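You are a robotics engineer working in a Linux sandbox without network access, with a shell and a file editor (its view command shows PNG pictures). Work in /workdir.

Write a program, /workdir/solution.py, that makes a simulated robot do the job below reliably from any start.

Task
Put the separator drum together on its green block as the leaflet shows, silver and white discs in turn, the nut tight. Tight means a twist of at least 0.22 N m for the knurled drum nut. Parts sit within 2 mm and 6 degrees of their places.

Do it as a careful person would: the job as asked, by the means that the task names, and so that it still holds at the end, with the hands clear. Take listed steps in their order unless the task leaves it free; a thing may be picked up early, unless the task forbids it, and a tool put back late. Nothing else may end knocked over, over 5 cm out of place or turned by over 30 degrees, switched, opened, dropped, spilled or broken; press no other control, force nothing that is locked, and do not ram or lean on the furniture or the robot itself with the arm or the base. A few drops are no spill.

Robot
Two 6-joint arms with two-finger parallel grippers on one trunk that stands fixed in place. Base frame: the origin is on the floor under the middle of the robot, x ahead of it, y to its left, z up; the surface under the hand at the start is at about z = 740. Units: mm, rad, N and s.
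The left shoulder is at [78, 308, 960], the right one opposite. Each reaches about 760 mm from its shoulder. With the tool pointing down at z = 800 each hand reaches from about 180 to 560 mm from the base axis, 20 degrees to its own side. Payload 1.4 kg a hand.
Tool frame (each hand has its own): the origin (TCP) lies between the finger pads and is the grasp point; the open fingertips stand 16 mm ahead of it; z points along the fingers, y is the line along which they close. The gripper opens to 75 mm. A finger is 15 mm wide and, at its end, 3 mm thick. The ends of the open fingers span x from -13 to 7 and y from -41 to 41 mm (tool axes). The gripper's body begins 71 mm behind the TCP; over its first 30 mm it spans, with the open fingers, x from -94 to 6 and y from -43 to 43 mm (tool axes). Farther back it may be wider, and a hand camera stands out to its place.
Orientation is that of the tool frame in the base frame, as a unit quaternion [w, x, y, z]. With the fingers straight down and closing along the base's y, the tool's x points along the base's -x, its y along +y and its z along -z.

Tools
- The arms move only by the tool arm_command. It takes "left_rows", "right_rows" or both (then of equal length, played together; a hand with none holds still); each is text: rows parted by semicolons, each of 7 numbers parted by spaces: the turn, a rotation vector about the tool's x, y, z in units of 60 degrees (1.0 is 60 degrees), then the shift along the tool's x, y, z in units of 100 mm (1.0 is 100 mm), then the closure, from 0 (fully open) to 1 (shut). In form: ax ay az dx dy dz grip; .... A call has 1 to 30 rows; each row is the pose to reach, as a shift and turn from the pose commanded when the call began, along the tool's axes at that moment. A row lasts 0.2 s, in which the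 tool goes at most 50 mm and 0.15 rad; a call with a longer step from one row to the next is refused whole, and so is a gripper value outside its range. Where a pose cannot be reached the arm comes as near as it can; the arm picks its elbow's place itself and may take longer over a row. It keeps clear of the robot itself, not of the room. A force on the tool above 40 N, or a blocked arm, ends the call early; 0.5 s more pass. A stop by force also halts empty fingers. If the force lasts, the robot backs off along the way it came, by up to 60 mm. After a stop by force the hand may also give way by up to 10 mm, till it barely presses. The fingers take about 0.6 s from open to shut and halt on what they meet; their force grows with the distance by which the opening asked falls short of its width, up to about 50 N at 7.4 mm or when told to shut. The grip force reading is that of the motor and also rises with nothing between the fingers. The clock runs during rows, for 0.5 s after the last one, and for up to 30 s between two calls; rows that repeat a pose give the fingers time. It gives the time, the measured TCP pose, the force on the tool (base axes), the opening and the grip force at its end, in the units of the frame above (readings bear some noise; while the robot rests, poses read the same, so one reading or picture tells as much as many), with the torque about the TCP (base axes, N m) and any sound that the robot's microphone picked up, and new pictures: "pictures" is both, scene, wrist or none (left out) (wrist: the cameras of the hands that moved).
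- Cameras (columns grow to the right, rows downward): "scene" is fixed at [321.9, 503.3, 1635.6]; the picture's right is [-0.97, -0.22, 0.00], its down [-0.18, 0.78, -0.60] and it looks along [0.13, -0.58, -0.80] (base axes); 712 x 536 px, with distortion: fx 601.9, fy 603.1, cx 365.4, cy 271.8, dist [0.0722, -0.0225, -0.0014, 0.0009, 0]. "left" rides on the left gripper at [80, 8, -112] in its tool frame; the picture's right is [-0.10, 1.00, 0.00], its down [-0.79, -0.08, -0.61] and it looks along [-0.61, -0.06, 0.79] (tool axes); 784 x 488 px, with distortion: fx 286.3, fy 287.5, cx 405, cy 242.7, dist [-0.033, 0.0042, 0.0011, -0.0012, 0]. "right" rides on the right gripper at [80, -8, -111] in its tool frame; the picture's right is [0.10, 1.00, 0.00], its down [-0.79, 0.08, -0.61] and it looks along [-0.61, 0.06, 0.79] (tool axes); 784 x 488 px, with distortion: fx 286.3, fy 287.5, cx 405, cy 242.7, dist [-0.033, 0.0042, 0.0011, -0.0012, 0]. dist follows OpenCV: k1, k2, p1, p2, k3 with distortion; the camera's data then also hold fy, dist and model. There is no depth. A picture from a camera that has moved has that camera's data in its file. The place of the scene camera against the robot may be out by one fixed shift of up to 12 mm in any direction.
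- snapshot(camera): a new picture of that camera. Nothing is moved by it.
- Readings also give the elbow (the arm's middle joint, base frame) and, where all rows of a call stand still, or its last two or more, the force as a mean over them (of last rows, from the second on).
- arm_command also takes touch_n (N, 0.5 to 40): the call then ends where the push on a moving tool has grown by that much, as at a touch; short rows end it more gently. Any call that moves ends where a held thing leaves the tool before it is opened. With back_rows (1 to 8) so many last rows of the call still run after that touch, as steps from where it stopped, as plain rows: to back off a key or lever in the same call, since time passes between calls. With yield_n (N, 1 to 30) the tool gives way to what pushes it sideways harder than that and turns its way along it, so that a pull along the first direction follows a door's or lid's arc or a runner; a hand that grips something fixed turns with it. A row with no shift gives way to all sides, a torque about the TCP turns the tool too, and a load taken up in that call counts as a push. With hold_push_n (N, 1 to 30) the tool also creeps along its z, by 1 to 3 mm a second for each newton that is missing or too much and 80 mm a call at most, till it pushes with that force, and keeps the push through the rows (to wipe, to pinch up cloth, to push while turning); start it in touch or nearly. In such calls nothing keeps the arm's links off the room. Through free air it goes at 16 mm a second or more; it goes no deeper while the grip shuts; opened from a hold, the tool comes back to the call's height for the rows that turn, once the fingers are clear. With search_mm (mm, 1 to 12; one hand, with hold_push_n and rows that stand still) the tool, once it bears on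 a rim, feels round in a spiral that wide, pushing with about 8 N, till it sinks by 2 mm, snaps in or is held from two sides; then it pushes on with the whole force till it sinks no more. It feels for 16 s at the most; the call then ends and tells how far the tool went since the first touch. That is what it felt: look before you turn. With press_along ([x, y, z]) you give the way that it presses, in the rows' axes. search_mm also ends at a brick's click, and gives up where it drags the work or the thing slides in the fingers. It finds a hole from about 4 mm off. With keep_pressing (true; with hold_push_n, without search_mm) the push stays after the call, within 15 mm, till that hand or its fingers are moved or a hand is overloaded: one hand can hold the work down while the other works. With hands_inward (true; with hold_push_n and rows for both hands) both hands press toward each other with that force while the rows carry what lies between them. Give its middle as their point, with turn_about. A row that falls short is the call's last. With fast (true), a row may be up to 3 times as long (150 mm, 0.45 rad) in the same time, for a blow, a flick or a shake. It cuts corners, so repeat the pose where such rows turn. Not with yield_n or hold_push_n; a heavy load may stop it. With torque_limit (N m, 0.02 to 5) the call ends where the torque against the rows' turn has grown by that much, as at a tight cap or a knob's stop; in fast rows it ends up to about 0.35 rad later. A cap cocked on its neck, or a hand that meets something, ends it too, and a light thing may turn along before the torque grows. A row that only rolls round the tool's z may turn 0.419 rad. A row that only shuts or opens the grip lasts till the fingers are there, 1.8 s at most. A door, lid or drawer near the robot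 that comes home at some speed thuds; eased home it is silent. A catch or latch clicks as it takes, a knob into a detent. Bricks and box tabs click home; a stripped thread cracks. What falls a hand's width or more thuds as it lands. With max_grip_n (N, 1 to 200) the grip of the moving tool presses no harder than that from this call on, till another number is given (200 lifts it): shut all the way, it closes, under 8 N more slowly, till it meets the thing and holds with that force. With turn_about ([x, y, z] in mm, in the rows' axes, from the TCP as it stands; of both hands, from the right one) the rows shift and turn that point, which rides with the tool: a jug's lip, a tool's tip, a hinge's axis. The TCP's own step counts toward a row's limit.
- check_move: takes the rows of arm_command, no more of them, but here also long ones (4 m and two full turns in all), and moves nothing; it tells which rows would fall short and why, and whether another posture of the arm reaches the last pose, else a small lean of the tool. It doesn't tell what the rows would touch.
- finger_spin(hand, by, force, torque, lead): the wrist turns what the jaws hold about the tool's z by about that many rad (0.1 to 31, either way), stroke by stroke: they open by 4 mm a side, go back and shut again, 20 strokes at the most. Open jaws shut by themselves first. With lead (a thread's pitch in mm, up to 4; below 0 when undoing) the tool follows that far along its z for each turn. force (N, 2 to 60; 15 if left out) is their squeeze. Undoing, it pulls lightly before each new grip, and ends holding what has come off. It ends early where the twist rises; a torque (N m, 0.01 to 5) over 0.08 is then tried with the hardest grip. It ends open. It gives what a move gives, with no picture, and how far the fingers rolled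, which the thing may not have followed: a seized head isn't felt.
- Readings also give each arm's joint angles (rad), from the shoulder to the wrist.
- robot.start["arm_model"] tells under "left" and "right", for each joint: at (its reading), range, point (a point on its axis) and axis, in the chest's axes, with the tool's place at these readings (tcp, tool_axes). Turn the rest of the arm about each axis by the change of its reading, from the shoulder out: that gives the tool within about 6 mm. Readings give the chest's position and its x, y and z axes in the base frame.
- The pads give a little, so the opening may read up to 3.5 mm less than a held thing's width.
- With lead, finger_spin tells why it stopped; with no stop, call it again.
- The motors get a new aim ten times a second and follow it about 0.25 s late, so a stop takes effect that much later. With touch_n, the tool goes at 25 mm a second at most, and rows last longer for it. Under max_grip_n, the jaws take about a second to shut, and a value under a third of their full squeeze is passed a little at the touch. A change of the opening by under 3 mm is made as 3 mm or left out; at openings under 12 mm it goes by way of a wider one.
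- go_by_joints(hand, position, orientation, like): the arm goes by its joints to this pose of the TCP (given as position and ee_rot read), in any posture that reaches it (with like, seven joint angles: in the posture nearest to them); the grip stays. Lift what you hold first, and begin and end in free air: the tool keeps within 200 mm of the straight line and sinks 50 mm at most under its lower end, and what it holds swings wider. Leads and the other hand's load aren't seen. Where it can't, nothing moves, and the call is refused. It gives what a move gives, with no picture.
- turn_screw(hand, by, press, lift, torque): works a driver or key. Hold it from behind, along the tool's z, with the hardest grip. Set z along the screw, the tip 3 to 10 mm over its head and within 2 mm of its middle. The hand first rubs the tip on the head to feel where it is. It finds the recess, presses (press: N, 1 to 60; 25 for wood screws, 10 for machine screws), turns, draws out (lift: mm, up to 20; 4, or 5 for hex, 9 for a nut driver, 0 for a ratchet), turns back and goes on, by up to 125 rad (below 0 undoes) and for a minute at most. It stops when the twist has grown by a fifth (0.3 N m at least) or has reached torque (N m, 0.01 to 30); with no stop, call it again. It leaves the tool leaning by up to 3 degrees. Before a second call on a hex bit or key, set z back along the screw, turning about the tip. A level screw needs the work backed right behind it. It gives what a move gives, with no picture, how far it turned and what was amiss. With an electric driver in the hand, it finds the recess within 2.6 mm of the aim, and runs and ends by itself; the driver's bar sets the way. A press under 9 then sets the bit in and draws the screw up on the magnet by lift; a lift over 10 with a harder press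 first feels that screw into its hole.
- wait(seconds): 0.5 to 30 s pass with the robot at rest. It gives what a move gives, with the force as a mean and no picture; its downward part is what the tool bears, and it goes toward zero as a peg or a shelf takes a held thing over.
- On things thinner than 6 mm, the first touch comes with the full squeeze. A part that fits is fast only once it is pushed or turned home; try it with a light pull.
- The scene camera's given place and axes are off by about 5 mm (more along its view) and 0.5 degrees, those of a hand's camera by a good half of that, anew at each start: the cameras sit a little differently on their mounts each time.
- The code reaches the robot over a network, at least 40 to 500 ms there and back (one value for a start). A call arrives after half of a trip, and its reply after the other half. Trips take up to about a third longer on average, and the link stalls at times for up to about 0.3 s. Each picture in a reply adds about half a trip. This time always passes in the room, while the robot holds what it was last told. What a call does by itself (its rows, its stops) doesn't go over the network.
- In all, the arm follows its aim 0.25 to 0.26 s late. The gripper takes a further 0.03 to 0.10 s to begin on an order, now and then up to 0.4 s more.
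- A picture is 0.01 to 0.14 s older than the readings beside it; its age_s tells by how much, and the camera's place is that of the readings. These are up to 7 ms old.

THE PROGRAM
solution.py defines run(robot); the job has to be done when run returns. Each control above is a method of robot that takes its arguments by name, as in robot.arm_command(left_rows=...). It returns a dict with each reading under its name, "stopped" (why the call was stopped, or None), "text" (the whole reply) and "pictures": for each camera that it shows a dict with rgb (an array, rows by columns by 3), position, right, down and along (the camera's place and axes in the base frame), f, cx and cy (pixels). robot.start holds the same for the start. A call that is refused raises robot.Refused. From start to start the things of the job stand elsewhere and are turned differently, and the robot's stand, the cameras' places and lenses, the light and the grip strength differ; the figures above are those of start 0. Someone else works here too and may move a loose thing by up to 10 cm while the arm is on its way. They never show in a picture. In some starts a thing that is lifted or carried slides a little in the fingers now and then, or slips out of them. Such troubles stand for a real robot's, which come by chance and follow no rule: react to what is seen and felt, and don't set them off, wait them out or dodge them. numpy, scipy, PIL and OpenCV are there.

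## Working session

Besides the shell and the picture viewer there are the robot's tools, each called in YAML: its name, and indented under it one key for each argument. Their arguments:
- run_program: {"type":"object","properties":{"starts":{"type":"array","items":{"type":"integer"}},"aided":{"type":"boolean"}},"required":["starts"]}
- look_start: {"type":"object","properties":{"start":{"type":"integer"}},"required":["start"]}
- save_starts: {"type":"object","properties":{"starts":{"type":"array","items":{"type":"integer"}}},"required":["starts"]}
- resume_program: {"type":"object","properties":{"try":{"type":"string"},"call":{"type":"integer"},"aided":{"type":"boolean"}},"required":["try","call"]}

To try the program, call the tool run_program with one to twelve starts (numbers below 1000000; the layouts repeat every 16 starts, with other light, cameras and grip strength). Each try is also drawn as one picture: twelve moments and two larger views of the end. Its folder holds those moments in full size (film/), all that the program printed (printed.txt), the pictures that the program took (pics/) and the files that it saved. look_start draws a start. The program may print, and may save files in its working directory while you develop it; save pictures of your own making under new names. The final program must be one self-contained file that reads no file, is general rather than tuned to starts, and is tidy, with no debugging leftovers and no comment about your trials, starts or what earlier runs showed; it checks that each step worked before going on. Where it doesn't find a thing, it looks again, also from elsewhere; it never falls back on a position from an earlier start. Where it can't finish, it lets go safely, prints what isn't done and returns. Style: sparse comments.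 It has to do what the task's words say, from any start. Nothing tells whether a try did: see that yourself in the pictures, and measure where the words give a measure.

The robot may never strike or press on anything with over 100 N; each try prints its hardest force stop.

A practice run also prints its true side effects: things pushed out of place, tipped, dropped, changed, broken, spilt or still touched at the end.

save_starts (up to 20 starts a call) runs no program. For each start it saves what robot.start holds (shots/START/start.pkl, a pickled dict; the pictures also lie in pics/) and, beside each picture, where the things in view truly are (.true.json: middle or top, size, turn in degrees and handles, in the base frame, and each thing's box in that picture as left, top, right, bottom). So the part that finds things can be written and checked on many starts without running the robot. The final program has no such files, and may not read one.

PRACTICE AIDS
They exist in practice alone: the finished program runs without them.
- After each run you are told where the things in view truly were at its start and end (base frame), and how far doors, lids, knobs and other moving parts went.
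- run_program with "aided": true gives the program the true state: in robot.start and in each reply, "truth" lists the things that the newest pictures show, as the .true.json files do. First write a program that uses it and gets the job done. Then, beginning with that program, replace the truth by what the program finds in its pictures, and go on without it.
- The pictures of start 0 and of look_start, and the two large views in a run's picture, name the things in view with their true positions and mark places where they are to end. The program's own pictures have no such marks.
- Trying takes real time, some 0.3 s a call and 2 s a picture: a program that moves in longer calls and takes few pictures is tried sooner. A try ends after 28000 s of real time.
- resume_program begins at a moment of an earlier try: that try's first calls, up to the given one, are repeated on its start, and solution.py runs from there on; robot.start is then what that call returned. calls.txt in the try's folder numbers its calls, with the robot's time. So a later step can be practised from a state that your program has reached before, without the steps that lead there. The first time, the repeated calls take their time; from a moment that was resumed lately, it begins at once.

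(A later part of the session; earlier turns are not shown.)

```bash
cd /workdir && cat src/b_vision.py
```

```text
# ---------------------------------------------------------------- shapes

def circle(r, z, count):
    a = np.linspace(0, 2 * np.pi, count, endpoint=False)
    return np.c_[r * np.cos(a), r * np.sin(a), np.full(count, z)], np.c_[-np.sin(a), np.cos(a), 0 * a]


def stroke(start, end, spacing):
    count = int(np.clip(norm(end - start) / spacing, 2, 22))
    along = (np.arange(count)[:, None] + 0.5) / count
    return start + along * (end - start), np.tile(unit(end - start), (count, 1))


class Round:
    """A turned part given by its section (radius, height), anticlockwise.

    Creases index the corners that always show, contours those that show only against the background,
    flanks the sides that give a silhouette; skin is a circle on the surface where its colour is read.
    """

    def __init__(self, section, creases, contours, flanks, skin):
        self.section, self.creases, self.contours, self.flanks = np.array(section, float), creases, contours, flanks
        self.radius, self.height = self.section.max(axis=0)
        self.skin = circle(*skin, 36)[0]
        solid = np.zeros((int(self.height * 4) + 4, int(self.radius * 4) + 4), np.uint8)
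        cv2.fillPoly(solid, [np.round(self.section * 4 + [0, 1]).astype(np.int32)], 1)
        self.solid = cv2.erode(solid, np.ones((3, 3), np.uint8)) > 0

    def contains(self, points):
        row = np.clip(points[..., 2] * 4 + 1.5, 0, self.solid.shape[0] - 1).astype(int)
        column = np.minimum(np.hypot(points[..., 0], points[..., 1]) * 4 + 0.5, self.solid.shape[1] - 1).astype(int)
        return self.solid[row, column]

    def edges(self, eye):
        lines = []
        for i in self.creases + self.contours:
            r, z = self.section[i]
            points, tangents = circle(r, z, int(np.clip(3 * r, 24, 72)))
            if i in self.contours:
                outward, rise = points[:, :2] @ eye[:2] / r - r, eye[2] - z
                before, after = self.section[i] - self.section[i - 1], self.section[i + 1] - self.section[i]
                keep = (before[1] * outward > before[0] * rise) != (after[1] * outward > after[0] * rise)
                points, tangents = points[keep], tangents[keep]
            lines.append((points, tangents))
        for i in self.flanks:
            (r0, z0), (r1, z1) = self.section[i:i + 2]
            cosine = (r0 + (r1 - r0) / (z1 - z0) * (eye[2] - z0)) / max(np.hypot(eye[0], eye[1]), 1e-6)
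            for side in (-1, 1) if abs(cosine) < 0.95 else ():
                a = np.arctan2(eye[1], eye[0]) + side * np.arccos(cosine)
                way = np.array([np.cos(a), np.sin(a), 0])
                lines.append(stroke(r0 * way + z0 * UP, r1 * way + z1 * UP, 2.2))
        return lines


class Blocky:
    """Boxes (half x, half y, bottom, top) less hollows; rims (half x, half y, height, post) show as edges.

    A slab (half x, half y, half height, rounding) shows only against the background.
    """

    def __init__(self, boxes, hollows, rims, skin, slab=None):
        self.boxes, self.hollows, self.slab, self.lines = boxes, hollows, slab, []
        self.radius = max(np.hypot(box[0], box[1]) for box in boxes)
        self.height = max(box[3] for box in boxes)
        self.skin = circle(*skin, 36)[0]
        for a, b, z, post in rims:
            corners = np.array([[a, b, z], [-a, b, z], [-a, -b, z], [a, -b, z]], float)
            for start, end in zip(corners, np.roll(corners, -1, axis=0)):
                self.lines.append(stroke(start + 0.06 * (end - start), end - 0.06 * (end - start), 2.2))
                if post:
                    self.lines.append(stroke(start, start + post * UP, 1.2))

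    def contains(self, points):
        x, y, z = np.abs(points[..., 0]), np.abs(points[..., 1]), points[..., 2]

        def within(boxes, skin):
            return np.any([(x < a - skin) & (y < b - skin) & (z > low + skin) & (z < high - skin)
                           for a, b, low, high in boxes], axis=0)
        return within(self.boxes, 0.3) & ~within(self.hollows, -0.3)

    def edges(self, eye):
        lines = list(self.lines)
        if self.slab:
            *half, rounding = self.slab
            middle, inner = UP * half[2], np.array(half) - rounding
            for signs in ((1, 0, 1), (1, 0, -1), (-1, 0, 1), (-1, 0, -1), (0, 1, 1), (0, 1, -1), (0, -1, 1), (0, -1, -1)):
                corner, along = inner * signs, inner * np.equal(signs, 0)
                normal = unit(np.cross(along, eye - middle - corner))
                normal *= np.sign(normal @ corner)
                if (normal * corner).min() >= 0:
                    lines.append(stroke(*(middle + corner + rounding * normal + end * along for end in (-1, 1)), 2.2))
        return lines


def hidden(points, eye, shape, pose):
    """Which of the points lie behind the shape, seen from the eye."""
    start, way = pose.into(points), unit(eye - points) @ pose.R
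    middle, size = UP * shape.height / 2, np.hypot(shape.radius, shape.height / 2)
    along = np.sum((middle - start) * way, axis=1)
    near = (norm(start + along[:, None] * way - middle) < size) & (along > -size)
    result = np.zeros(len(points), bool)
    if near.any():
        t = np.maximum(along[near] - size, 1.0)[:, None] + np.arange(0, 2 * size, 1.2)
        result[near] = shape.contains(start[near, None] + t[..., None] * way[near, None]).any(axis=1)
    return result


def hand_hulls(opening):
    """Convex pieces of a hand, as corner points in its tool frame."""
    cuts = [(16, -5, 2.7), (-12, -25, 7.4), (-30, -38, 15), (-50, -64, 24), (-72, -94, 24)]
    rings = [[(6.5, 0, z), (6.5, thick, z), (far, 0, z), (far, min(thick, 6), z)] for z, far, thick in cuts]
    hulls = [(np.array(a + b) + [0, opening / 2, 0]) * [1, side, 1] for side in (-1, 1) for a, b in zip(rings, rings[1:])]
    return hulls + [np.array([(x, y, z) for x in (8, -94) for y in (-50, 50) for z in (-68, -125)], float)]


def finger_edges(opening):
    """The fingers' outlines as the hand's own camera sees them, in the tool frame."""
    outer = [(6.5, 2.47, 15), (6.5, 5.19, 0), (6.5, 7.37, -12), (6.5, 14.96, -30), (6.5, 23.26, -50)]
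    pairs = [*zip(outer, outer[1:]), ((-8.32, 0, 12), (-33.82, 0, -25)), ((6.5, 0.6, 14.87), (6.5, 2.4, 14.87))]
    return [stroke(*((np.array(pair) + [0, opening / 2, 0]) * [1, side, 1]), 2.2) for side in (-1, 1) for pair in pairs]


# ---------------------------------------------------------------- pictures

class Sighting:
    """A fitted pose with its score and its normal equations (info, pull) about the expected pose."""

    def __init__(self, pose, score=0.0, share=0.0, info=None, pull=None, strain=0.0):
        self.pose, self.score, self.share, self.info, self.pull, self.strain = pose, score, share, info, pull, strain


class View:
    def __init__(self, picture):
        self.focal = np.array([picture["f"], picture.get("fy", picture["f"])])
        self.middle = np.array([picture["cx"], picture["cy"]])
        self.dist = np.array(picture.get("dist", np.zeros(5)), float)
        axes = np.array([picture[key] for key in ("right", "down", "along")]).T
        self.camera = Pose(rot(rotvec(axes)), picture["position"])
        self.smooth = cv2.GaussianBlur(picture["rgb"].astype(np.float32), (0, 0), 0.7)
        self.free = np.zeros(self.smooth.shape[:2], np.uint8)
        self.free[4:-4, 4:-4] = 1
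        self.grain = None

    def project(self, points):
        local = self.camera.into(points)
        depth = np.maximum(local[..., 2], 5.0)
        x, y = np.clip(local[..., 0] / depth, -2.2, 2.2), np.clip(local[..., 1] / depth, -2.2, 2.2)
        k1, k2, p1, p2, k3 = self.dist
        r2 = x * x + y * y
        gain = 1 + r2 * (k1 + r2 * (k2 + r2 * k3))
        bent = np.stack([x * gain + 2 * p1 * x * y + p2 * (r2 + 2 * x * x),
                         y * gain + p1 * (r2 + 2 * y * y) + 2 * p2 * x * y], axis=-1)
        return bent * self.focal + self.middle

    def gradient(self, points):
        """Pixels per mm: for each point a 2 x 3 matrix."""
        return np.stack([self.project(points + 0.1 * axis) - self.project(points) for axis in np.eye(3)], axis=-1) / 0.1

    def on_level(self, uv, z):
        matrix = np.array([[self.focal[0], 0, self.middle[0]], [0, self.focal[1], self.middle[1]], [0, 0, 1]])
        xy = cv2.undistortPoints(np.array(uv, float).reshape(-1, 1, 2), matrix, self.dist)[:, 0]
        rays = np.c_[xy, np.ones(len(xy))] @ self.camera.R.T
        return self.camera.p + rays * ((z - self.camera.p[2]) / np.minimum(rays[:, 2], -0.05))[:, None]

    def sample(self, image, uv, mode=cv2.INTER_LINEAR):
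        if len(uv) == 0:
            return np.zeros(uv.shape[:-1] + image.shape[2:])
        flat = uv.reshape(len(uv), -1, 2).astype(np.float32)
        return cv2.remap(image, flat, None, mode).reshape(uv.shape[:-1] + image.shape[2:])

    def shows(self, uv):
        return self.sample(self.free, uv, cv2.INTER_NEAREST) > 0

    def blank(self, hulls, margin):
        for hull in hulls:
            if self.camera.into(hull)[:, 2].min() > 10:
                corners = cv2.convexHull(np.round(self.project(hull)).astype(np.int32))
                cv2.fillConvexPoly(self.free, corners, 0)
                cv2.polylines(self.free, [corners], True, 0, 2 * margin)

    def visible(self, points, bodies):
        seen = self.shows(self.project(points))
        for shape, pose in bodies:
            seen[seen] = ~hidden(points[seen], self.camera.p, shape, pose)
        return seen

    def trace(self, points, tangents):
        uv = self.project(points)
        return uv, unit(self.project(points + 0.2 * tangents) - uv)[:, ::-1] * [-1, 1]

    def outline(self, shape, pose, others=()):
        """Visible edge points and tangents in the shape's frame, and their share of those that face the camera."""
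        points, tangents = (np.vstack(column) for column in zip(*shape.edges(pose.into(self.camera.p))))
        facing = ~hidden(pose.out(points), self.camera.p, shape, pose)
        points, tangents = points[facing], tangents[facing]
        seen = self.visible(pose.out(points), others)
        return points[seen], tangents[seen], seen.mean()

    def colours(self, shape, pose, others=()):
        points = pose.out(shape.skin)
        return self.sample(self.smooth, self.project(points[self.visible(points, [(shape, pose), *others])]))

    def edge_near(self, uv, normals, reach):
        """Offset along each normal to the likeliest edge within reach (pixels), and its strength from 0 to 1."""
        offsets = np.arange(-np.ceil(reach) - 1.5, np.ceil(reach) + 1.6, 0.5)
        line = uv[:, None] + offsets[:, None] * normals[:, None]
        side = (normals[:, ::-1] * [1, -1])[:, None]
        colours = sum(self.sample(self.smooth, line + s * side) for s in (-1, 0, 1)) / 3
        contrast = norm(colours[:, 3:-1] - colours[:, 1:-3]) / (colours[:, 2:-2].mean(axis=2) + 60)
        light = (colours + 1) ** 1.6
        slope = norm(light[:, 2:] - light[:, :-2])
        left, mid, right = slope[:, :-2], slope[:, 1:-1], slope[:, 2:]
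        peak = (mid >= left) & (mid > right) & self.shows(line[:, 2:-2])
        where = offsets[2:-2] + 0.25 * (right - left) / np.maximum(2 * mid - left - right, 1e-6) * peak
        strength = peak * np.clip((contrast - 0.015) / (contrast + 0.04), 0, 1)
        best = np.argmax(strength * np.exp(-2 * (where / reach) ** 2), axis=1)[:, None]
        return np.take_along_axis(where, best, 1)[:, 0], np.take_along_axis(strength, best, 1)[:, 0]

    def agreement(self, uv, normals):
        """How well the picture's gradients follow the normals, from -1 to 1."""
        if self.grain is None:
            soft = cv2.GaussianBlur(self.smooth, (0, 0), 0.6)
            gx, gy = (cv2.Sobel(soft, cv2.CV_32F, *d) / (soft.mean(axis=2, keepdims=True) + 60) for d in ((1, 0), (0, 1)))
            doubled = np.dstack([(gx * gx - gy * gy).sum(axis=2), (2 * gx * gy).sum(axis=2)])
            doubled *= (self.free / (norm(doubled) + 0.06))[..., None]
            self.grain = cv2.GaussianBlur(doubled.astype(np.float32), (0, 0), 1.0)
        grain = self.sample(self.grain, uv)
        return grain[..., 0] * (normals[:, 0] ** 2 - normals[:, 1] ** 2) + grain[..., 1] * 2 * normals[:, 0] * normals[:, 1]

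    def slide(self, shape, pose, offsets, others=()):
        """The agreement of the shape's outline with the picture for each shift in pixels."""
        points, tangents, share = self.outline(shape, pose, others)
        if len(points) < 15:
            return np.zeros(len(offsets))
        thin = max(1, len(points) // 90)
        uv, normals = self.trace(pose.out(points[::thin]), tangents[::thin] @ pose.R.T)
        return self.agreement(uv + offsets[:, None], normals).mean(axis=1) * share ** 0.3

    def fit(self, shape, expected, spread, start, others=(), reaches=(4, 3, 2.5, 2, 1.5, 1.5)):
        """Refines start on the picture's edges; spread is the covariance about the expected pose."""
        pose, prior = start, np.linalg.inv(spread + 1e-9 * np.eye(6))
        for count, reach in enumerate(reaches):
            if count % 3 == 0:
                local, tangents, share = self.outline(shape, pose, others)
                if len(local) < 15:
                    return Sighting(pose)
            points = pose.out(local)
            uv, normals = self.trace(points, tangents @ pose.R.T)
            offset, strength = self.edge_near(uv, normals, reach)
            strength = strength * np.clip(0.3 + 1.4 * self.agreement(uv + offset[:, None] * normals, normals), 0, 1)
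            push = np.einsum("ni,nij->nj", normals, self.gradient(points))
            J = np.c_[push, np.cross(points - pose.p, push)]
            off, step = pose.minus(expected), np.zeros(6)
            for _ in range(3):
                weight = strength / (1 + ((offset - J @ step) / (reach / 3)) ** 2) * min(3, 400 / len(J))
                info, pull = J.T @ (J * weight[:, None]), J.T @ (weight * (offset + J @ off))
                step = np.linalg.solve(info + prior, pull) - off
            pose = expected.nudged(off + step)
        score = np.mean(strength * np.exp(-((offset - J @ step) / 0.9) ** 2))
        return Sighting(pose, score, share, info, pull, (off + step) @ prior @ (off + step))

    def track(self, shape, expected, spread, others=()):
        """The best fit within the spread."""
        arm = expected.R @ UP * shape.height / 3
        G = self.gradient(expected.p + arm)
        H = np.c_[G, np.cross(arm, G)]
        blur = H @ spread @ H.T + np.eye(2)
        reach = np.minimum(3.5 * np.sqrt(np.diag(blur)), 70)
        offsets = np.stack(np.meshgrid(*(np.arange(-(r // 1.5), r // 1.5 + 1) * 1.5 for r in reach)), -1).reshape(-1, 2)
        strain = np.sum(offsets @ np.linalg.inv(blur) * offsets, axis=1)
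        offsets, strain = offsets[strain < 14], strain[strain < 14]
        scores = self.slide(shape, expected, offsets, others) - 0.005 * strain
        fits = []
        for i in peaks(offsets, scores, 4, 3):
            if scores[i] > 0.7 * scores.max() or not fits:
                start = expected.nudged(spread @ H.T @ np.linalg.solve(blur, offsets[i]))
                fits.append(self.fit(shape, expected, spread, start, others))
        return max(fits, key=lambda fit: fit.score - 0.003 * fit.strain)


def peaks(places, scores, apart, count):
    """Indices of the best scores whose places lie apart."""
    left, found = np.ones(len(scores), bool), []
    while left.any() and len(found) < count:
        found.append(np.flatnonzero(left)[np.argmax(scores[left])])
        left &= norm(places - places[found[-1]]) > apart
    return found
```

```bash
cd /workdir && cat src/c_world.py
```

```text
# ---------------------------------------------------------------- the parts

TABLE, BOARD = 740.0, 750.3


class Kind:
    """A sort of part: how many there are, where they rest (height, doubt) and a test of their colour."""

    def __init__(self, name, shape, count, level, tint, weight=0.0):
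        self.name, self.shape, self.count, self.level, self.tint, self.weight = name, shape, count, level, tint, weight

    def matches(self, colours):
        return self.tint(colours[..., 0] + 5, colours[..., 1] + 5, colours[..., 2] + 5)


def pale(r, g, b):
    return (r < 1.7 * g) & (b < 1.25 * g) & (r > 0.75 * g) & (g > 45)


BLOCK = Kind("block", Blocky([(58.7, 48.7, 1.2, 15), (33.85, 33.85, 13, 23.8)], [(16, 16, 16, 40)],
                             [(33.85, 33.85, 23.8, 0), (33.85, 33.85, 16.1, 0), (16, 16, 23.8, 0), (16, 16, 16.1, 0)],
                             (27, 24.3), (59.8, 49.75, 8, 3.4)),
             1, (TABLE, 0.3), lambda r, g, b: (g > 1.08 * r) & (g > 1.1 * b))
BOTTOM = Kind("drum bottom", Round([(0, 8), (32, 8), (32, 14.1), (24.5, 14.1), (24.5, 16.1), (6.4, 19.8), (6.4, 76.3),
                                    (5.9, 76.3), (5.9, 87.7), (4.85, 88.7), (0, 88.7)], [2, 4, 9], [1], [5, 7], (28.5, 14.2)),
              1, (BOARD - 3, 5), pale, 0.6)
RING = Kind("sealing ring", Round([(29.6, 4.6), (25.5, 4.6), (25.5, 0), (29.6, 0), (29.6, 4.6)], [0, 1], [2, 3], [3], (27.5, 4.7)),
            1, (BOARD + 9, 0.5), lambda r, g, b: (r < 80) & (g < 80) & (b < 80))
HOLDER = Kind("disc holder", Round([(6.9, 0), (23.1, 0.35), (23.1, 0.5), (12.7, 11.2), (9.45, 11.2), (9.45, 47.3), (7.1, 50.3),
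                                    (6.9, 50.3)], [1, 7], [5, 6], [2, 4], (17, 7)),
              1, (BOARD, 0.5), lambda r, g, b: (b > 1.5 * r) & (b > 1.22 * g), 0.1)
DISC = Kind("disc", Round([(10, 0), (23.9, 0), (23.9, 2), (13.95, 12), (10, 12)], [3, 4], [1, 2], [2], (19, 7.1)),
            7, (BOARD + 12, 0.4), pale, 0.1)
CONE = Kind("red cone", Round([(10, 0), (24, 0), (24, 1.8), (14, 11.7), (12.5, 11.7), (12.5, 22), (10, 22)],
                              [5, 6], [1, 2], [2, 4], (19, 7)),
            1, (BOARD + 12, 0.4), lambda r, g, b: (r > 1.7 * g) & (r > 1.7 * b), 0.1)
COVER = Kind("drum cover", Round([(7, 0), (29.6, 0), (29.6, 35.5), (15.95, 49.3), (15.95, 58.1), (7, 58.1)],
                                 [2, 4, 5], [1], [1, 2, 3], (23, 42.4)),
             1, (BOARD - 3, 5), pale, 0.7)
NUT = Kind("drum nut", Round([(6.3, 0), (16, 0), (17.3, 1.6), (17.3, 11.2), (16, 13.1), (6.3, 13.1)],
                             [4, 5], [1, 2, 3], [2], (17.35, 6)),
           1, (BOARD, 0.5), lambda r, g, b: (r > 1.35 * b) & (g > 1.2 * b), 0.4)
KINDS = [BLOCK, CONE, HOLDER, RING, NUT, COVER, BOTTOM, DISC]
FOOT = Blocky([(14.5, 14.5, 0, 8)], [(0, 0, 0, 0)], [(14.5, 14.5, 0.3, 7.2)], (10, 0))


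# ---------------------------------------------------------------- what is known

class Belief:
    """A Kalman filter; each node owns a slice of its error state."""

    def __init__(self):
        self.P, self.nodes = np.zeros((0, 0)), []

    def enrol(self, node, doubts):
        node.index = len(self.P) + np.arange(len(doubts))
        self.P = block_diag(self.P, np.diag(np.square(doubts)))
        self.nodes.append(node)

    def loosen(self, index, doubts, keep=1.0):
        self.P[index] *= np.reshape(keep, (-1, 1))
        self.P[:, index] *= keep
        self.P[index, index] += np.square(doubts)

    def update(self, H, info, pull):
        gain = self.P @ H.T @ np.linalg.inv(np.eye(len(H)) + info @ H @ self.P @ H.T)
        change = gain @ pull
        self.P = self.P - gain @ info @ H @ self.P
        self.P = (self.P + self.P.T) / 2
        for node in self.nodes:
            node.correct(change[node.index])


def about(twists, lever):
    """Twists (columns) taken at a point that lies by lever from their own."""
    return np.vstack([twists[:3] + np.cross(twists[3:].T, lever).T, twists[3:]])


class Node:
    """A pose that rides on its parent (None: the room)."""

    def __init__(self, belief, parent, local, doubts):
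        self.belief, self.parent, self.local = belief, parent, local
        belief.enrol(self, doubts)

    @property
    def pose(self):
        return self.parent.pose @ self.local if self.parent else self.local

    def correct(self, change):
        self.local = self.local.nudged(change)

    def jacobian(self, point):
        J = self.parent.jacobian(point) if self.parent else np.zeros((6, len(self.belief.P)))
        R = self.parent.pose.R if self.parent else np.eye(3)
        J[:, self.index] += about(block_diag(R, R), point - self.pose.p)
        return J

    def against(self, other):
        """How the error state moves this node relative to the other."""
        point = self.pose.p
        return self.jacobian(point) - (other.jacobian(point) if other else 0)

    def loosen(self, doubts):
        self.belief.loosen(self.index, doubts)

    def hand_to(self, parent):
        frame = parent.pose if parent else upright([0, 0, 0])
        change = np.eye(len(self.belief.P))
        change[self.index] = block_diag(frame.R.T, frame.R.T) @ self.against(parent)
        self.belief.P = change @ self.belief.P @ change.T
        self.parent, self.local = parent, frame.inverse() @ self.pose

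    def reset(self, parent, local, doubts):
        self.parent, self.local = parent, local
        self.belief.loosen(self.index, doubts, 0.0)

    def pin(self, local, doubts):
        """Takes it as known that the node lies at this pose on its parent."""
        info = np.diag(1 / np.square(doubts))
        self.belief.update(np.eye(len(self.belief.P))[self.index], info, info @ local.minus(self.local))


class Excess:
    """By what share a thing looks larger than its shape, which one camera takes for its being nearer."""

    def __init__(self, belief, doubt):
        self.share = 0.0
        belief.enrol(self, [doubt])

    def correct(self, change):
        self.share += change[0]


class Thing(Node):
    def __init__(self, belief, kind):
        super().__init__(belief, None, upright([0, 0, 0]), np.zeros(6))
        self.kind, self.shape, self.name = kind, kind.shape, kind.name
        self.excess = Excess(belief, 0.15 / min(kind.shape.radius, 40))
        self.found, self.seen, self.home, self.streaks = False, None, None, []

    @property
    def fitted(self):
        return isinstance(self.parent, Thing)

    @property
    def root(self):
        return self.parent.root if self.fitted else self

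    @property
    def slip(self):
        """How far it may have gone unnoticed: in the fingers, or pushed where it stands."""
        if self.parent:
            return np.array([4, 0.5, 4, 0.04, 0.2, 0.04])
        return np.array([5, 5, 0, 0, 0, 0.1] if self.kind is BLOCK else [5, 5, 5, 0.1, 0.1, 0])

    def apparent(self, lens):
        """The pose in which the lens should see it, and how the error state moves that pose."""
        ray, H = self.pose.p - lens.pose.p, self.against(lens)
        H[:3, self.excess.index[0]] = -ray
        return self.pose + -self.excess.share * ray, H


def streakiness(view, pose, bodies):
    """How unevenly a disc's flank shines round its axis: bright metal does, white plastic does not."""
    points = pose.out(np.array([circle(r, 27.7 - 1.09 * r, 72)[0] for r in (16.5, 18, 19.5, 21)]))
    normals = unit(unit(points - pose.out(UP * 7)) + pose.R[:, 2])
    clear = view.visible(points.reshape(-1, 3), bodies).reshape(4, -1) & (np.sum(unit(view.camera.p - points) * normals, -1) > 0.35)
    clear &= np.roll(clear, 3, 1) & np.roll(clear, -3, 1)
    shine = np.log(view.sample(view.smooth, view.project(points)).mean(axis=2) + 10)
    ripple = np.abs(shine - (np.roll(shine, 3, 1) + np.roll(shine, -3, 1)) / 2)
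    return [ripple[clear].mean()] if clear.sum() >= 40 else []


class World:
    def __init__(self):
        self.belief = Belief()
        self.parts = {kind: [Thing(self.belief, kind) for _ in range(kind.count)] for kind in KINDS}

    @property
    def things(self):
        return [thing for parts in self.parts.values() for thing in parts if thing.root.found]

    def missing(self, kind):
        return [thing for thing in self.parts[kind] if not thing.found]

    def forget(self, thing):
        thing.parent, thing.local, thing.found, thing.streaks = None, thing.pose, False, []

    def riders(self, thing):
        return [other for parts in self.parts.values() for other in parts if other.root is thing and other is not thing]

    def bodies(self, but=None):
        return [(thing.shape, thing.pose) for thing in self.things if thing is not but]

    def sight(self, view, lens, thing, doubts=np.zeros(6)):
        """The thing's best fit within what is believed and these further doubts, if it is a likely one."""
        view.camera, (pose, H), others = lens.pose, thing.apparent(lens), self.bodies(thing)
        own = H[:, thing.index] * doubts
        sighting = view.track(thing.shape, pose, H @ self.belief.P @ H.T + own @ own.T, others)
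        return sighting if self.plausible(view, thing.kind, sighting, others) else None

    def plausible(self, view, kind, sighting, others, new=False):
        if sighting.score < (0.4 if new else 0.33) or sighting.share < (0.55 if new else 0.15) or sighting.strain > 25:
            return False
        colours = view.colours(kind.shape, sighting.pose, others)
        if not new and (len(colours) < 8 or sighting.score > 0.55):
            return True
        return len(colours) >= 8 and kind.matches(colours).mean() > 0.4

    def absorb(self, view, lens, thing, sighting):
        """Edges err together, so a fit is trusted no further than a fraction of a pixel in place and size."""
        if thing.kind is DISC and not thing.fitted:
            thing.streaks += streakiness(view, sighting.pose, self.bodies())
        ray = thing.pose.p - lens.pose.p
        pixel = norm(ray) / view.focal[0]
        depth = 0.25 * pixel / min(thing.shape.radius, 35) * ray
        floor = block_diag((0.15 * pixel) ** 2 * np.eye(3) + np.outer(depth, depth), 0.004 ** 2 * np.eye(3))
        damp = np.linalg.inv(np.eye(6) + sighting.info @ floor)
        self.belief.update(thing.apparent(lens)[1], damp @ sighting.info, damp @ sighting.pull)
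        thing.seen, view.camera = sighting, lens.pose

    def observe(self, view, lens, focus):
        """Fits the things that the view shows, the plainest first; loose ones in focus are also sought nearby."""
        def plainness(thing):
            share = view.outline(thing.shape, thing.pose, self.bodies(thing))[2]
            return (share > 0.25) * share * min(thing.shape.radius, 40) / norm(thing.pose.p - lens.pose.p)

        for thing in self.things:
            thing.seen = None
        for size, thing in sorted(((plainness(thing), thing) for thing in self.things), key=lambda pair: -pair[0]):
            if size < 0.04:
                break
            sighting = self.sight(view, lens, thing)
            if thing in focus and not thing.fitted:
                astray = self.sight(view, lens, thing, thing.slip)
                if astray and astray.score > (sighting.score + 0.06 if sighting else 0.4):
                    thing.loosen(thing.slip)
                    thing.streaks = []
                    sighting = astray
            if sighting:
                self.absorb(view, lens, thing, sighting)

    def candidates(self, view, kind, level):
        """Poses on the level where the picture looks most like the kind, found tile by tile."""
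        shape, lift = kind.shape, UP * kind.shape.height / 3
        tinted = cv2.blur((kind.matches(view.smooth) * view.free).astype(np.float32), (41, 41))
        tiles = np.mgrid[12:view.free.shape[1]:24, 12:view.free.shape[0]:24].reshape(2, -1).T
        offsets = np.mgrid[-12:13:2, -12:13:2].reshape(2, -1).T
        poses, scores = [], []
        for tile, p in zip(tiles, view.on_level(tiles, level + lift[2]) - lift):
            if tinted[tile[1], tile[0]] < (0.1 if kind is BLOCK else 0.02) or norm(p - view.camera.p) > 480:
                continue
            for yaw in range(0, 180, 6) if kind is BLOCK else [0]:
                if 200 < p[0] < 720 and abs(p[1]) < 620:
                    score = view.slide(shape, upright(p, yaw), offsets)
                    poses.append(upright(view.on_level(tile + offsets[score.argmax()], level + lift[2])[0] - lift, yaw))
                    scores.append(score.max())
        places = np.array([pose.p for pose in poses])
        return [poses[i] for i in peaks(places, np.array(scores), 12, 4 + 2 * kind.count) if scores[i] > 0.12]

    def discover(self, view, lens, kind, anywhere):
        """Finds the missing things of a kind that the view shows, on their usual level or anywhere."""
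        level, doubt = (BOARD, 10) if anywhere and kind is not BLOCK else kind.level
        lean = 0.12 if doubt > 1 and (anywhere or kind is COVER) else 0.004
        doubts = np.array([12, 12, doubt, lean, lean, 0.1 if kind is BLOCK else 0.001])
        view.camera, first = lens.pose, self.missing(kind)[0]
        load = [(rider.shape, first.pose.inverse() @ rider.pose) for rider in self.riders(first)]
        found = []
        for pose in self.candidates(view, kind, level):
            H, others = lens.jacobian(pose.p), self.bodies() + [(shape, pose @ local) for shape, local in load]
            spread = np.diag(doubts ** 2) + H @ self.belief.P @ H.T
            sighting = view.fit(kind.shape, pose, spread, pose, others, (6, 5, 4, 3, 3, 2, 2, 1.5, 1.5))
            if self.plausible(view, kind, sighting, others, new=not load):
                found.append((sighting.score, view.camera.inverse() @ sighting.pose, pose.yaw))
        for (_, seen, yaw) in sorted(found, key=lambda entry: -entry[0]):
            view.camera = lens.pose
            ray = view.camera.R @ seen.p
            p = view.camera.p + ray * (level - view.camera.p[2]) / ray[2]
            if not self.missing(kind) or any(norm((p - thing.pose.p)[:2]) < 0.6 * (kind.shape.radius + thing.shape.radius)
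                                             for thing in self.things if thing.kind is not BLOCK and thing.pose.p[2] < level + 40):
                continue
            thing = self.missing(kind)[0]
            thing.reset(None, upright(p, yaw), doubts)
            thing.found, (pose, H) = True, thing.apparent(lens)
            sighting = view.fit(kind.shape, pose, H @ self.belief.P @ H.T, view.camera @ seen, self.bodies(thing), (3, 2, 1.5, 1.5))
            thing.found = self.plausible(view, kind, sighting, self.bodies(thing), new=not load)
            if thing.found:
                self.absorb(view, lens, thing, sighting)
```

```bash
cd /workdir && cat src/d_hand.py
```

```text
# ---------------------------------------------------------------- the arms

STIFFNESS = np.array([80.0, 80.0, 80.0, 5.0, 5.0, 5.0]) * 1000
SAG = np.array([0, -5, -2.5, -0.7, 0, 0]) / 1000
FRICTION = np.array([7, 24.5, 18.5, 16, 12, 12.5]) / 1000
BACKLASH = np.array([3, 2, 0.5, 0.7, 2, 1]) / 1000
DRIFT = np.array([2.5, 2.5, 2.5, 4, 4, 4]) / 1000
MID_POSTURE = np.array([0, 0.7, 1.2, 0.9, 1.57, 0])
FULLY_OPEN = 75.0
TIP = np.array([0.0, 0.0, 15.5])


class Arm:
    """Knows where the tool truly is and drives it there against friction and backlash.

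    The belief holds its joints' offsets, their slopes, their slow drift and the shift of its base.
    """

    def __init__(self, robot, side, belief):
        self.robot, self.side, self.belief = robot, side, belief
        self.chain = Chain(robot.start, side)
        self.errors, self.shift, self.play = np.zeros((3, 6)), np.zeros(3), np.zeros(6)
        belief.enrol(self, np.r_[0.008, 0.015, 0.015, 0.045, 0.025, 0.035, np.full(6, 0.006), DRIFT, 12, 4, 4])
        self.q = self.chain.at.copy()
        self.aim, self.way = self.q.copy(), np.zeros(6)
        self.closure, self.held = 0.0, None
        self.read(robot.start)
        self.lens = self.mount(robot.start)

    def offsets(self, q):
        return self.errors[0] + self.errors[1] * (q - MID_POSTURE) + self.errors[2]

    def correct(self, change):
        self.errors += change[:18].reshape(3, 6)
        self.shift += change[18:]
        self.joints = self.q + self.offsets(self.q) + self.play
        pose, self.J = self.chain.forward(self.joints)
        self.pose = pose + self.shift

    def jacobian(self, point):
        J, twists = np.zeros((6, len(self.belief.P))), about(self.J, point - self.pose.p)
        J[:, self.index] = np.hstack([twists, twists * (self.q - MID_POSTURE), twists, np.eye(6, 3)])
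        return J

    def told_pose(self, reply):
        w, x, y, z = reply[self.side + "_ee_rot"]
        return Pose(Rotation.from_quat([x, y, z, w]).as_matrix(), reply[self.side + "_position"])

    def read(self, reply):
        q = np.array(reply[self.side + "_joint angles"])[JOINTS]
        pose, J = self.chain.forward(q)
        q += np.linalg.pinv(J[:3]) @ (reply[self.side + "_position"] - pose.p)
        play = np.clip(self.play - (q - self.q), -BACKLASH, BACKLASH)
        keep = np.exp(-np.abs(q - self.q).max() / 0.4)
        self.belief.loosen(self.index[12:18], np.hypot(DRIFT * np.sqrt(1 - keep ** 2), 0.25 * (play - self.play)), keep)
        self.errors[2] *= keep
        self.q, self.play, self.reply = q, play, reply
        self.opening = reply[self.side + "_opening"]
        self.correct(np.zeros(21))

    def mount(self, reply):
        """Finds how the camera sits on the hand from the outlines of the fingers."""
        view = View(reply["pictures"][self.side])
        told = self.told_pose(reply).inverse() @ view.camera
        points, tangents = (np.vstack(column) for column in zip(*finger_edges(self.opening)))
        prior, off = np.diag([1 / 2.5 ** 2] * 3 + [1 / 0.004 ** 2] * 3), np.zeros(6)
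        for reach in (14, 12, 10, 8, 6, 5, 4, 3, 3, 2, 2, 1.5, 1.5):
            view.camera = told.nudged(off)
            uv, normals = view.trace(points, tangents)
            offset, strength = view.edge_near(uv, normals, reach)
            push = -np.einsum("ni,nij->nj", normals, view.gradient(points))
            J = np.c_[push, np.cross(points - view.camera.p, push)]
            weight = strength / (1 + (offset / (reach / 3)) ** 2)
            off = np.linalg.solve(J.T @ (J * weight[:, None]) + prior, J.T @ (weight * (offset + J @ off)))
        if np.mean((np.abs(offset) < 1) & (strength > 0.2)) < 0.55:
            return Node(self.belief, self, told, [3, 3, 3, 0.005, 0.005, 0.005])
        return Node(self.belief, self, told.nudged(off), [0.6, 0.4, 0.6, 0.003, 0.003, 0.003])

    def hulls(self):
        return [self.pose.out(hull) for hull in hand_hulls(self.opening)]

    def view(self, picture):
        view = View(picture)
        view.camera = self.lens.pose
        view.blank(self.hulls(), 3)
        return view

    def heading(self, point):
        return bearing(point - self.chain.points[0])

    def solve(self, goal, margin=0.05, seed=None):
        """The true joint angles for a pose, or None where it is out of reach."""
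        if seed is None:
            seed = MID_POSTURE + [np.radians(self.heading(goal.p)) * self.chain.axes[0, 2], 0, 0, 0, 0, 0]
        joints = self.chain.inverse(goal + -self.shift, seed)
        return joints if joints is not None and self.chain.room(joints - self.offsets(joints)) > margin else None

    def solve_leaning(self, goal, seed):
        """Leans the fingers outward as far as it takes to reach the goal's place."""
        across = turn(self.heading(goal.p)) @ [0, -1, 0]
        for lean in np.radians(np.arange(0, 45, 1.5)):
            joints = self.solve(Pose(rot(across * lean) @ goal.R, goal.p), 0.04, seed)
            if joints is not None:
                return joints
        raise Trouble(f"the {self.side} hand cannot reach {np.round(goal.p)}")

    def lead(self, way, joints=None):
        """How far the aim must lead the joints for them to go that way and to bear the load."""
        pose, J = self.chain.forward(self.joints if joints is None else joints)
        lead = SAG + way * FRICTION
        lead[1] *= (norm((pose.p - self.chain.points[0])[:2]) - 58) / 392
        if self.held:
            lever = pose.R @ self.held.local.out(UP * self.held.shape.height / 3)
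            lead += about(J, lever)[2] * self.held.kind.weight / STIFFNESS
        return lead

    def send(self, aims, **options):
        poses = [self.chain.forward(self.aim)[0]]
        steps = []
        for last, aim in zip([self.aim, *aims], aims):
            gap = np.abs(self.chain.forward(aim)[0].minus(poses[-1]))
            count = int(max(norm(gap[:3]) / 44, norm(gap[3:]) / 0.14)) + 1
            steps += [last + (aim - last) * (i + 1) / count for i in range(count)]
            poses += [self.chain.forward(step)[0] for step in steps[-count:]]
        for first in range(0, len(steps), 30):
            rows = [poses[first].inverse() @ pose for pose in poses[first + 1:first + 31]]
            text = ";".join(" ".join(f"{x:.6f}" for x in (*rotvec(row.R) * 3 / np.pi, *row.p / 100, self.closure)) for row in rows)
            self.call(self.robot.arm_command, **{self.side + "_rows": text}, **options)
            self.aim = steps[first + len(rows) - 1]
            if self.reply["stopped"] or "out of reach" in self.reply["text"]:
                why = self.reply["stopped"]
                self.regain()
                raise Trouble(why) if why else Shortfall(f"the {self.side} hand fell short")

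    def call(self, control, **arguments):
        try:
            self.read(control(**arguments))
        except self.robot.Refused as refusal:
            raise Trouble(f"the robot refused: {refusal}") from refusal

    def regain(self):
        """A call that ends early leaves the aim unknown, so it is set anew where the arm stands."""
        self.aim, self.way = self.q.copy(), np.zeros(6)
        position, orientation, like = (self.reply[self.side + key] for key in ("_position", "_ee_rot", "_joint angles"))
        self.call(self.robot.go_by_joints, hand=self.side, position=position, orientation=orientation, like=like)

    def aims_along(self, poses):
        """The aims that take the joints through the poses."""
        aims, joints, turning = [], self.joints, self.joints.copy()
        for pose in poses:
            joints = self.solve_leaning(pose, joints)
            moved = np.where(np.abs(joints - turning) > 0.0006, joints - turning, 0)
            self.way, turning = np.where(moved != 0, np.sign(moved), self.way), turning + moved
            aims.append(joints - self.offsets(joints - self.errors[0]) + self.way * BACKLASH + self.lead(self.way, joints))
        return aims

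    def move(self, *goals, speed=30.0):
        """Takes the fingertips through the goals in straight lines, at up to speed mm a row."""
        tip = upright(TIP)
        poses, start = [], self.pose @ tip
        for goal in goals:
            gap = (goal @ tip).minus(start)
            length = max(norm(gap[:3]), 280 * norm(gap[3:]))
            if length < 0.5 and goal is not goals[-1]:
                continue
            count = int(1.5 * length / speed) + 2
            shares = (1 - np.cos(np.pi * np.arange(1, count + 1) / count)) / 2
            poses += [start.nudged(gap * share) @ tip.inverse() for share in (*shares, 1, 1)]
            start = goal @ tip
        self.send(self.aims_along(poses))

    def turns_to(self, local, target):
        """The turns of the shoulder and the wrist's two bends that bring a point of the hand to the target."""
        point = self.pose.out(local)
        levers = about(self.J, point - self.pose.p)[:3, [1, 3, 4]]
        return np.linalg.solve(levers, target - point), norm(levers.T)

    def miss(self, local, target):
        """By how much the point would pass the target if the shoulder alone were lowered."""
        turns, levers = self.turns_to(local, target)
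        return norm((turns * levers)[1:])

    def trim(self, local, target, within):
        """Slow steps stick and jump, so the wrist is tapped into line with short pulses."""
        extra, last = np.zeros(2), np.zeros(2)
        for _ in range(10):
            turns, levers = (values[1:] for values in self.turns_to(local, target))
            wanted = np.sign(turns) * (np.abs(turns) * levers > 0.7 * within)
            if norm(turns * levers) < within:
                break
            extra = np.where(turns * last <= 0, 0, extra + 0.35 * (np.abs(turns) > 0.65 * np.abs(last)))
            pulse, last, self.way = np.zeros(6), turns * np.abs(wanted), np.zeros(6)
            pulse[3:5] = wanted * (1.35 + extra + np.minimum(np.abs(turns) / [0.006, 0.004], 2.5))
            self.send([self.q + self.lead(pulse), self.q + self.lead(0)])

    def dip(self, local, height, slack):
        """Lowers a point of the hand to the height by the shoulder alone; tells whether it came within the slack."""
        lever = -about(self.J, self.pose.R @ local)[2, 1]
        shoulder = np.array([0, 1, 0, 0, 0, 0])
        aim = self.q + self.lead(shoulder) - shoulder * max(0, 2 - slack) / lever
        self.way, most = 1.0 * shoulder, np.inf
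        for _ in range(4):
            left = self.pose.out(local)[2] - height
            if left > slack:
                aims = [aim + share * shoulder * min(left, most) / lever for share in (0.25, 0.5, 0.75, 1, 1)]
                self.send(aims)
                aim, most = aims[-1], 3.0
        return self.pose.out(local)[2] - height <= slack

    def shake(self, size, beats=8):
        """Rocks the wrist about its aim, which frees a part that sticks."""
        aim, a = self.aim, np.arange(beats) * np.pi / 2
        swings = size * np.linspace(1, 0.4, beats)[:, None] * np.c_[np.zeros((beats, 3)), np.cos(a), 1.5 * np.sin(a), np.cos(a)]
        self.send([*(aim + swings), aim])

    def torque(self):
        return abs(self.reply[self.side + "_moment"][2])

    def relax(self):
        """Takes back the aim's lead, so that the hand does not spring when it lets go."""
        self.way = np.zeros(6)
        self.send([self.q + self.lead(0)] * 2)

    def set_opening(self, width, force=200, onward=()):
        """Sets the fingers and goes briskly through any poses onward; opening under load may cut the call short."""
        self.closure, aims = 1 - min(width, FULLY_OPEN) / FULLY_OPEN, self.aims_along(onward) or [self.aim] * 2
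        try:
            self.send([self.aim, *aims], max_grip_n=force)
        except Shortfall:
            self.send(aims)
```

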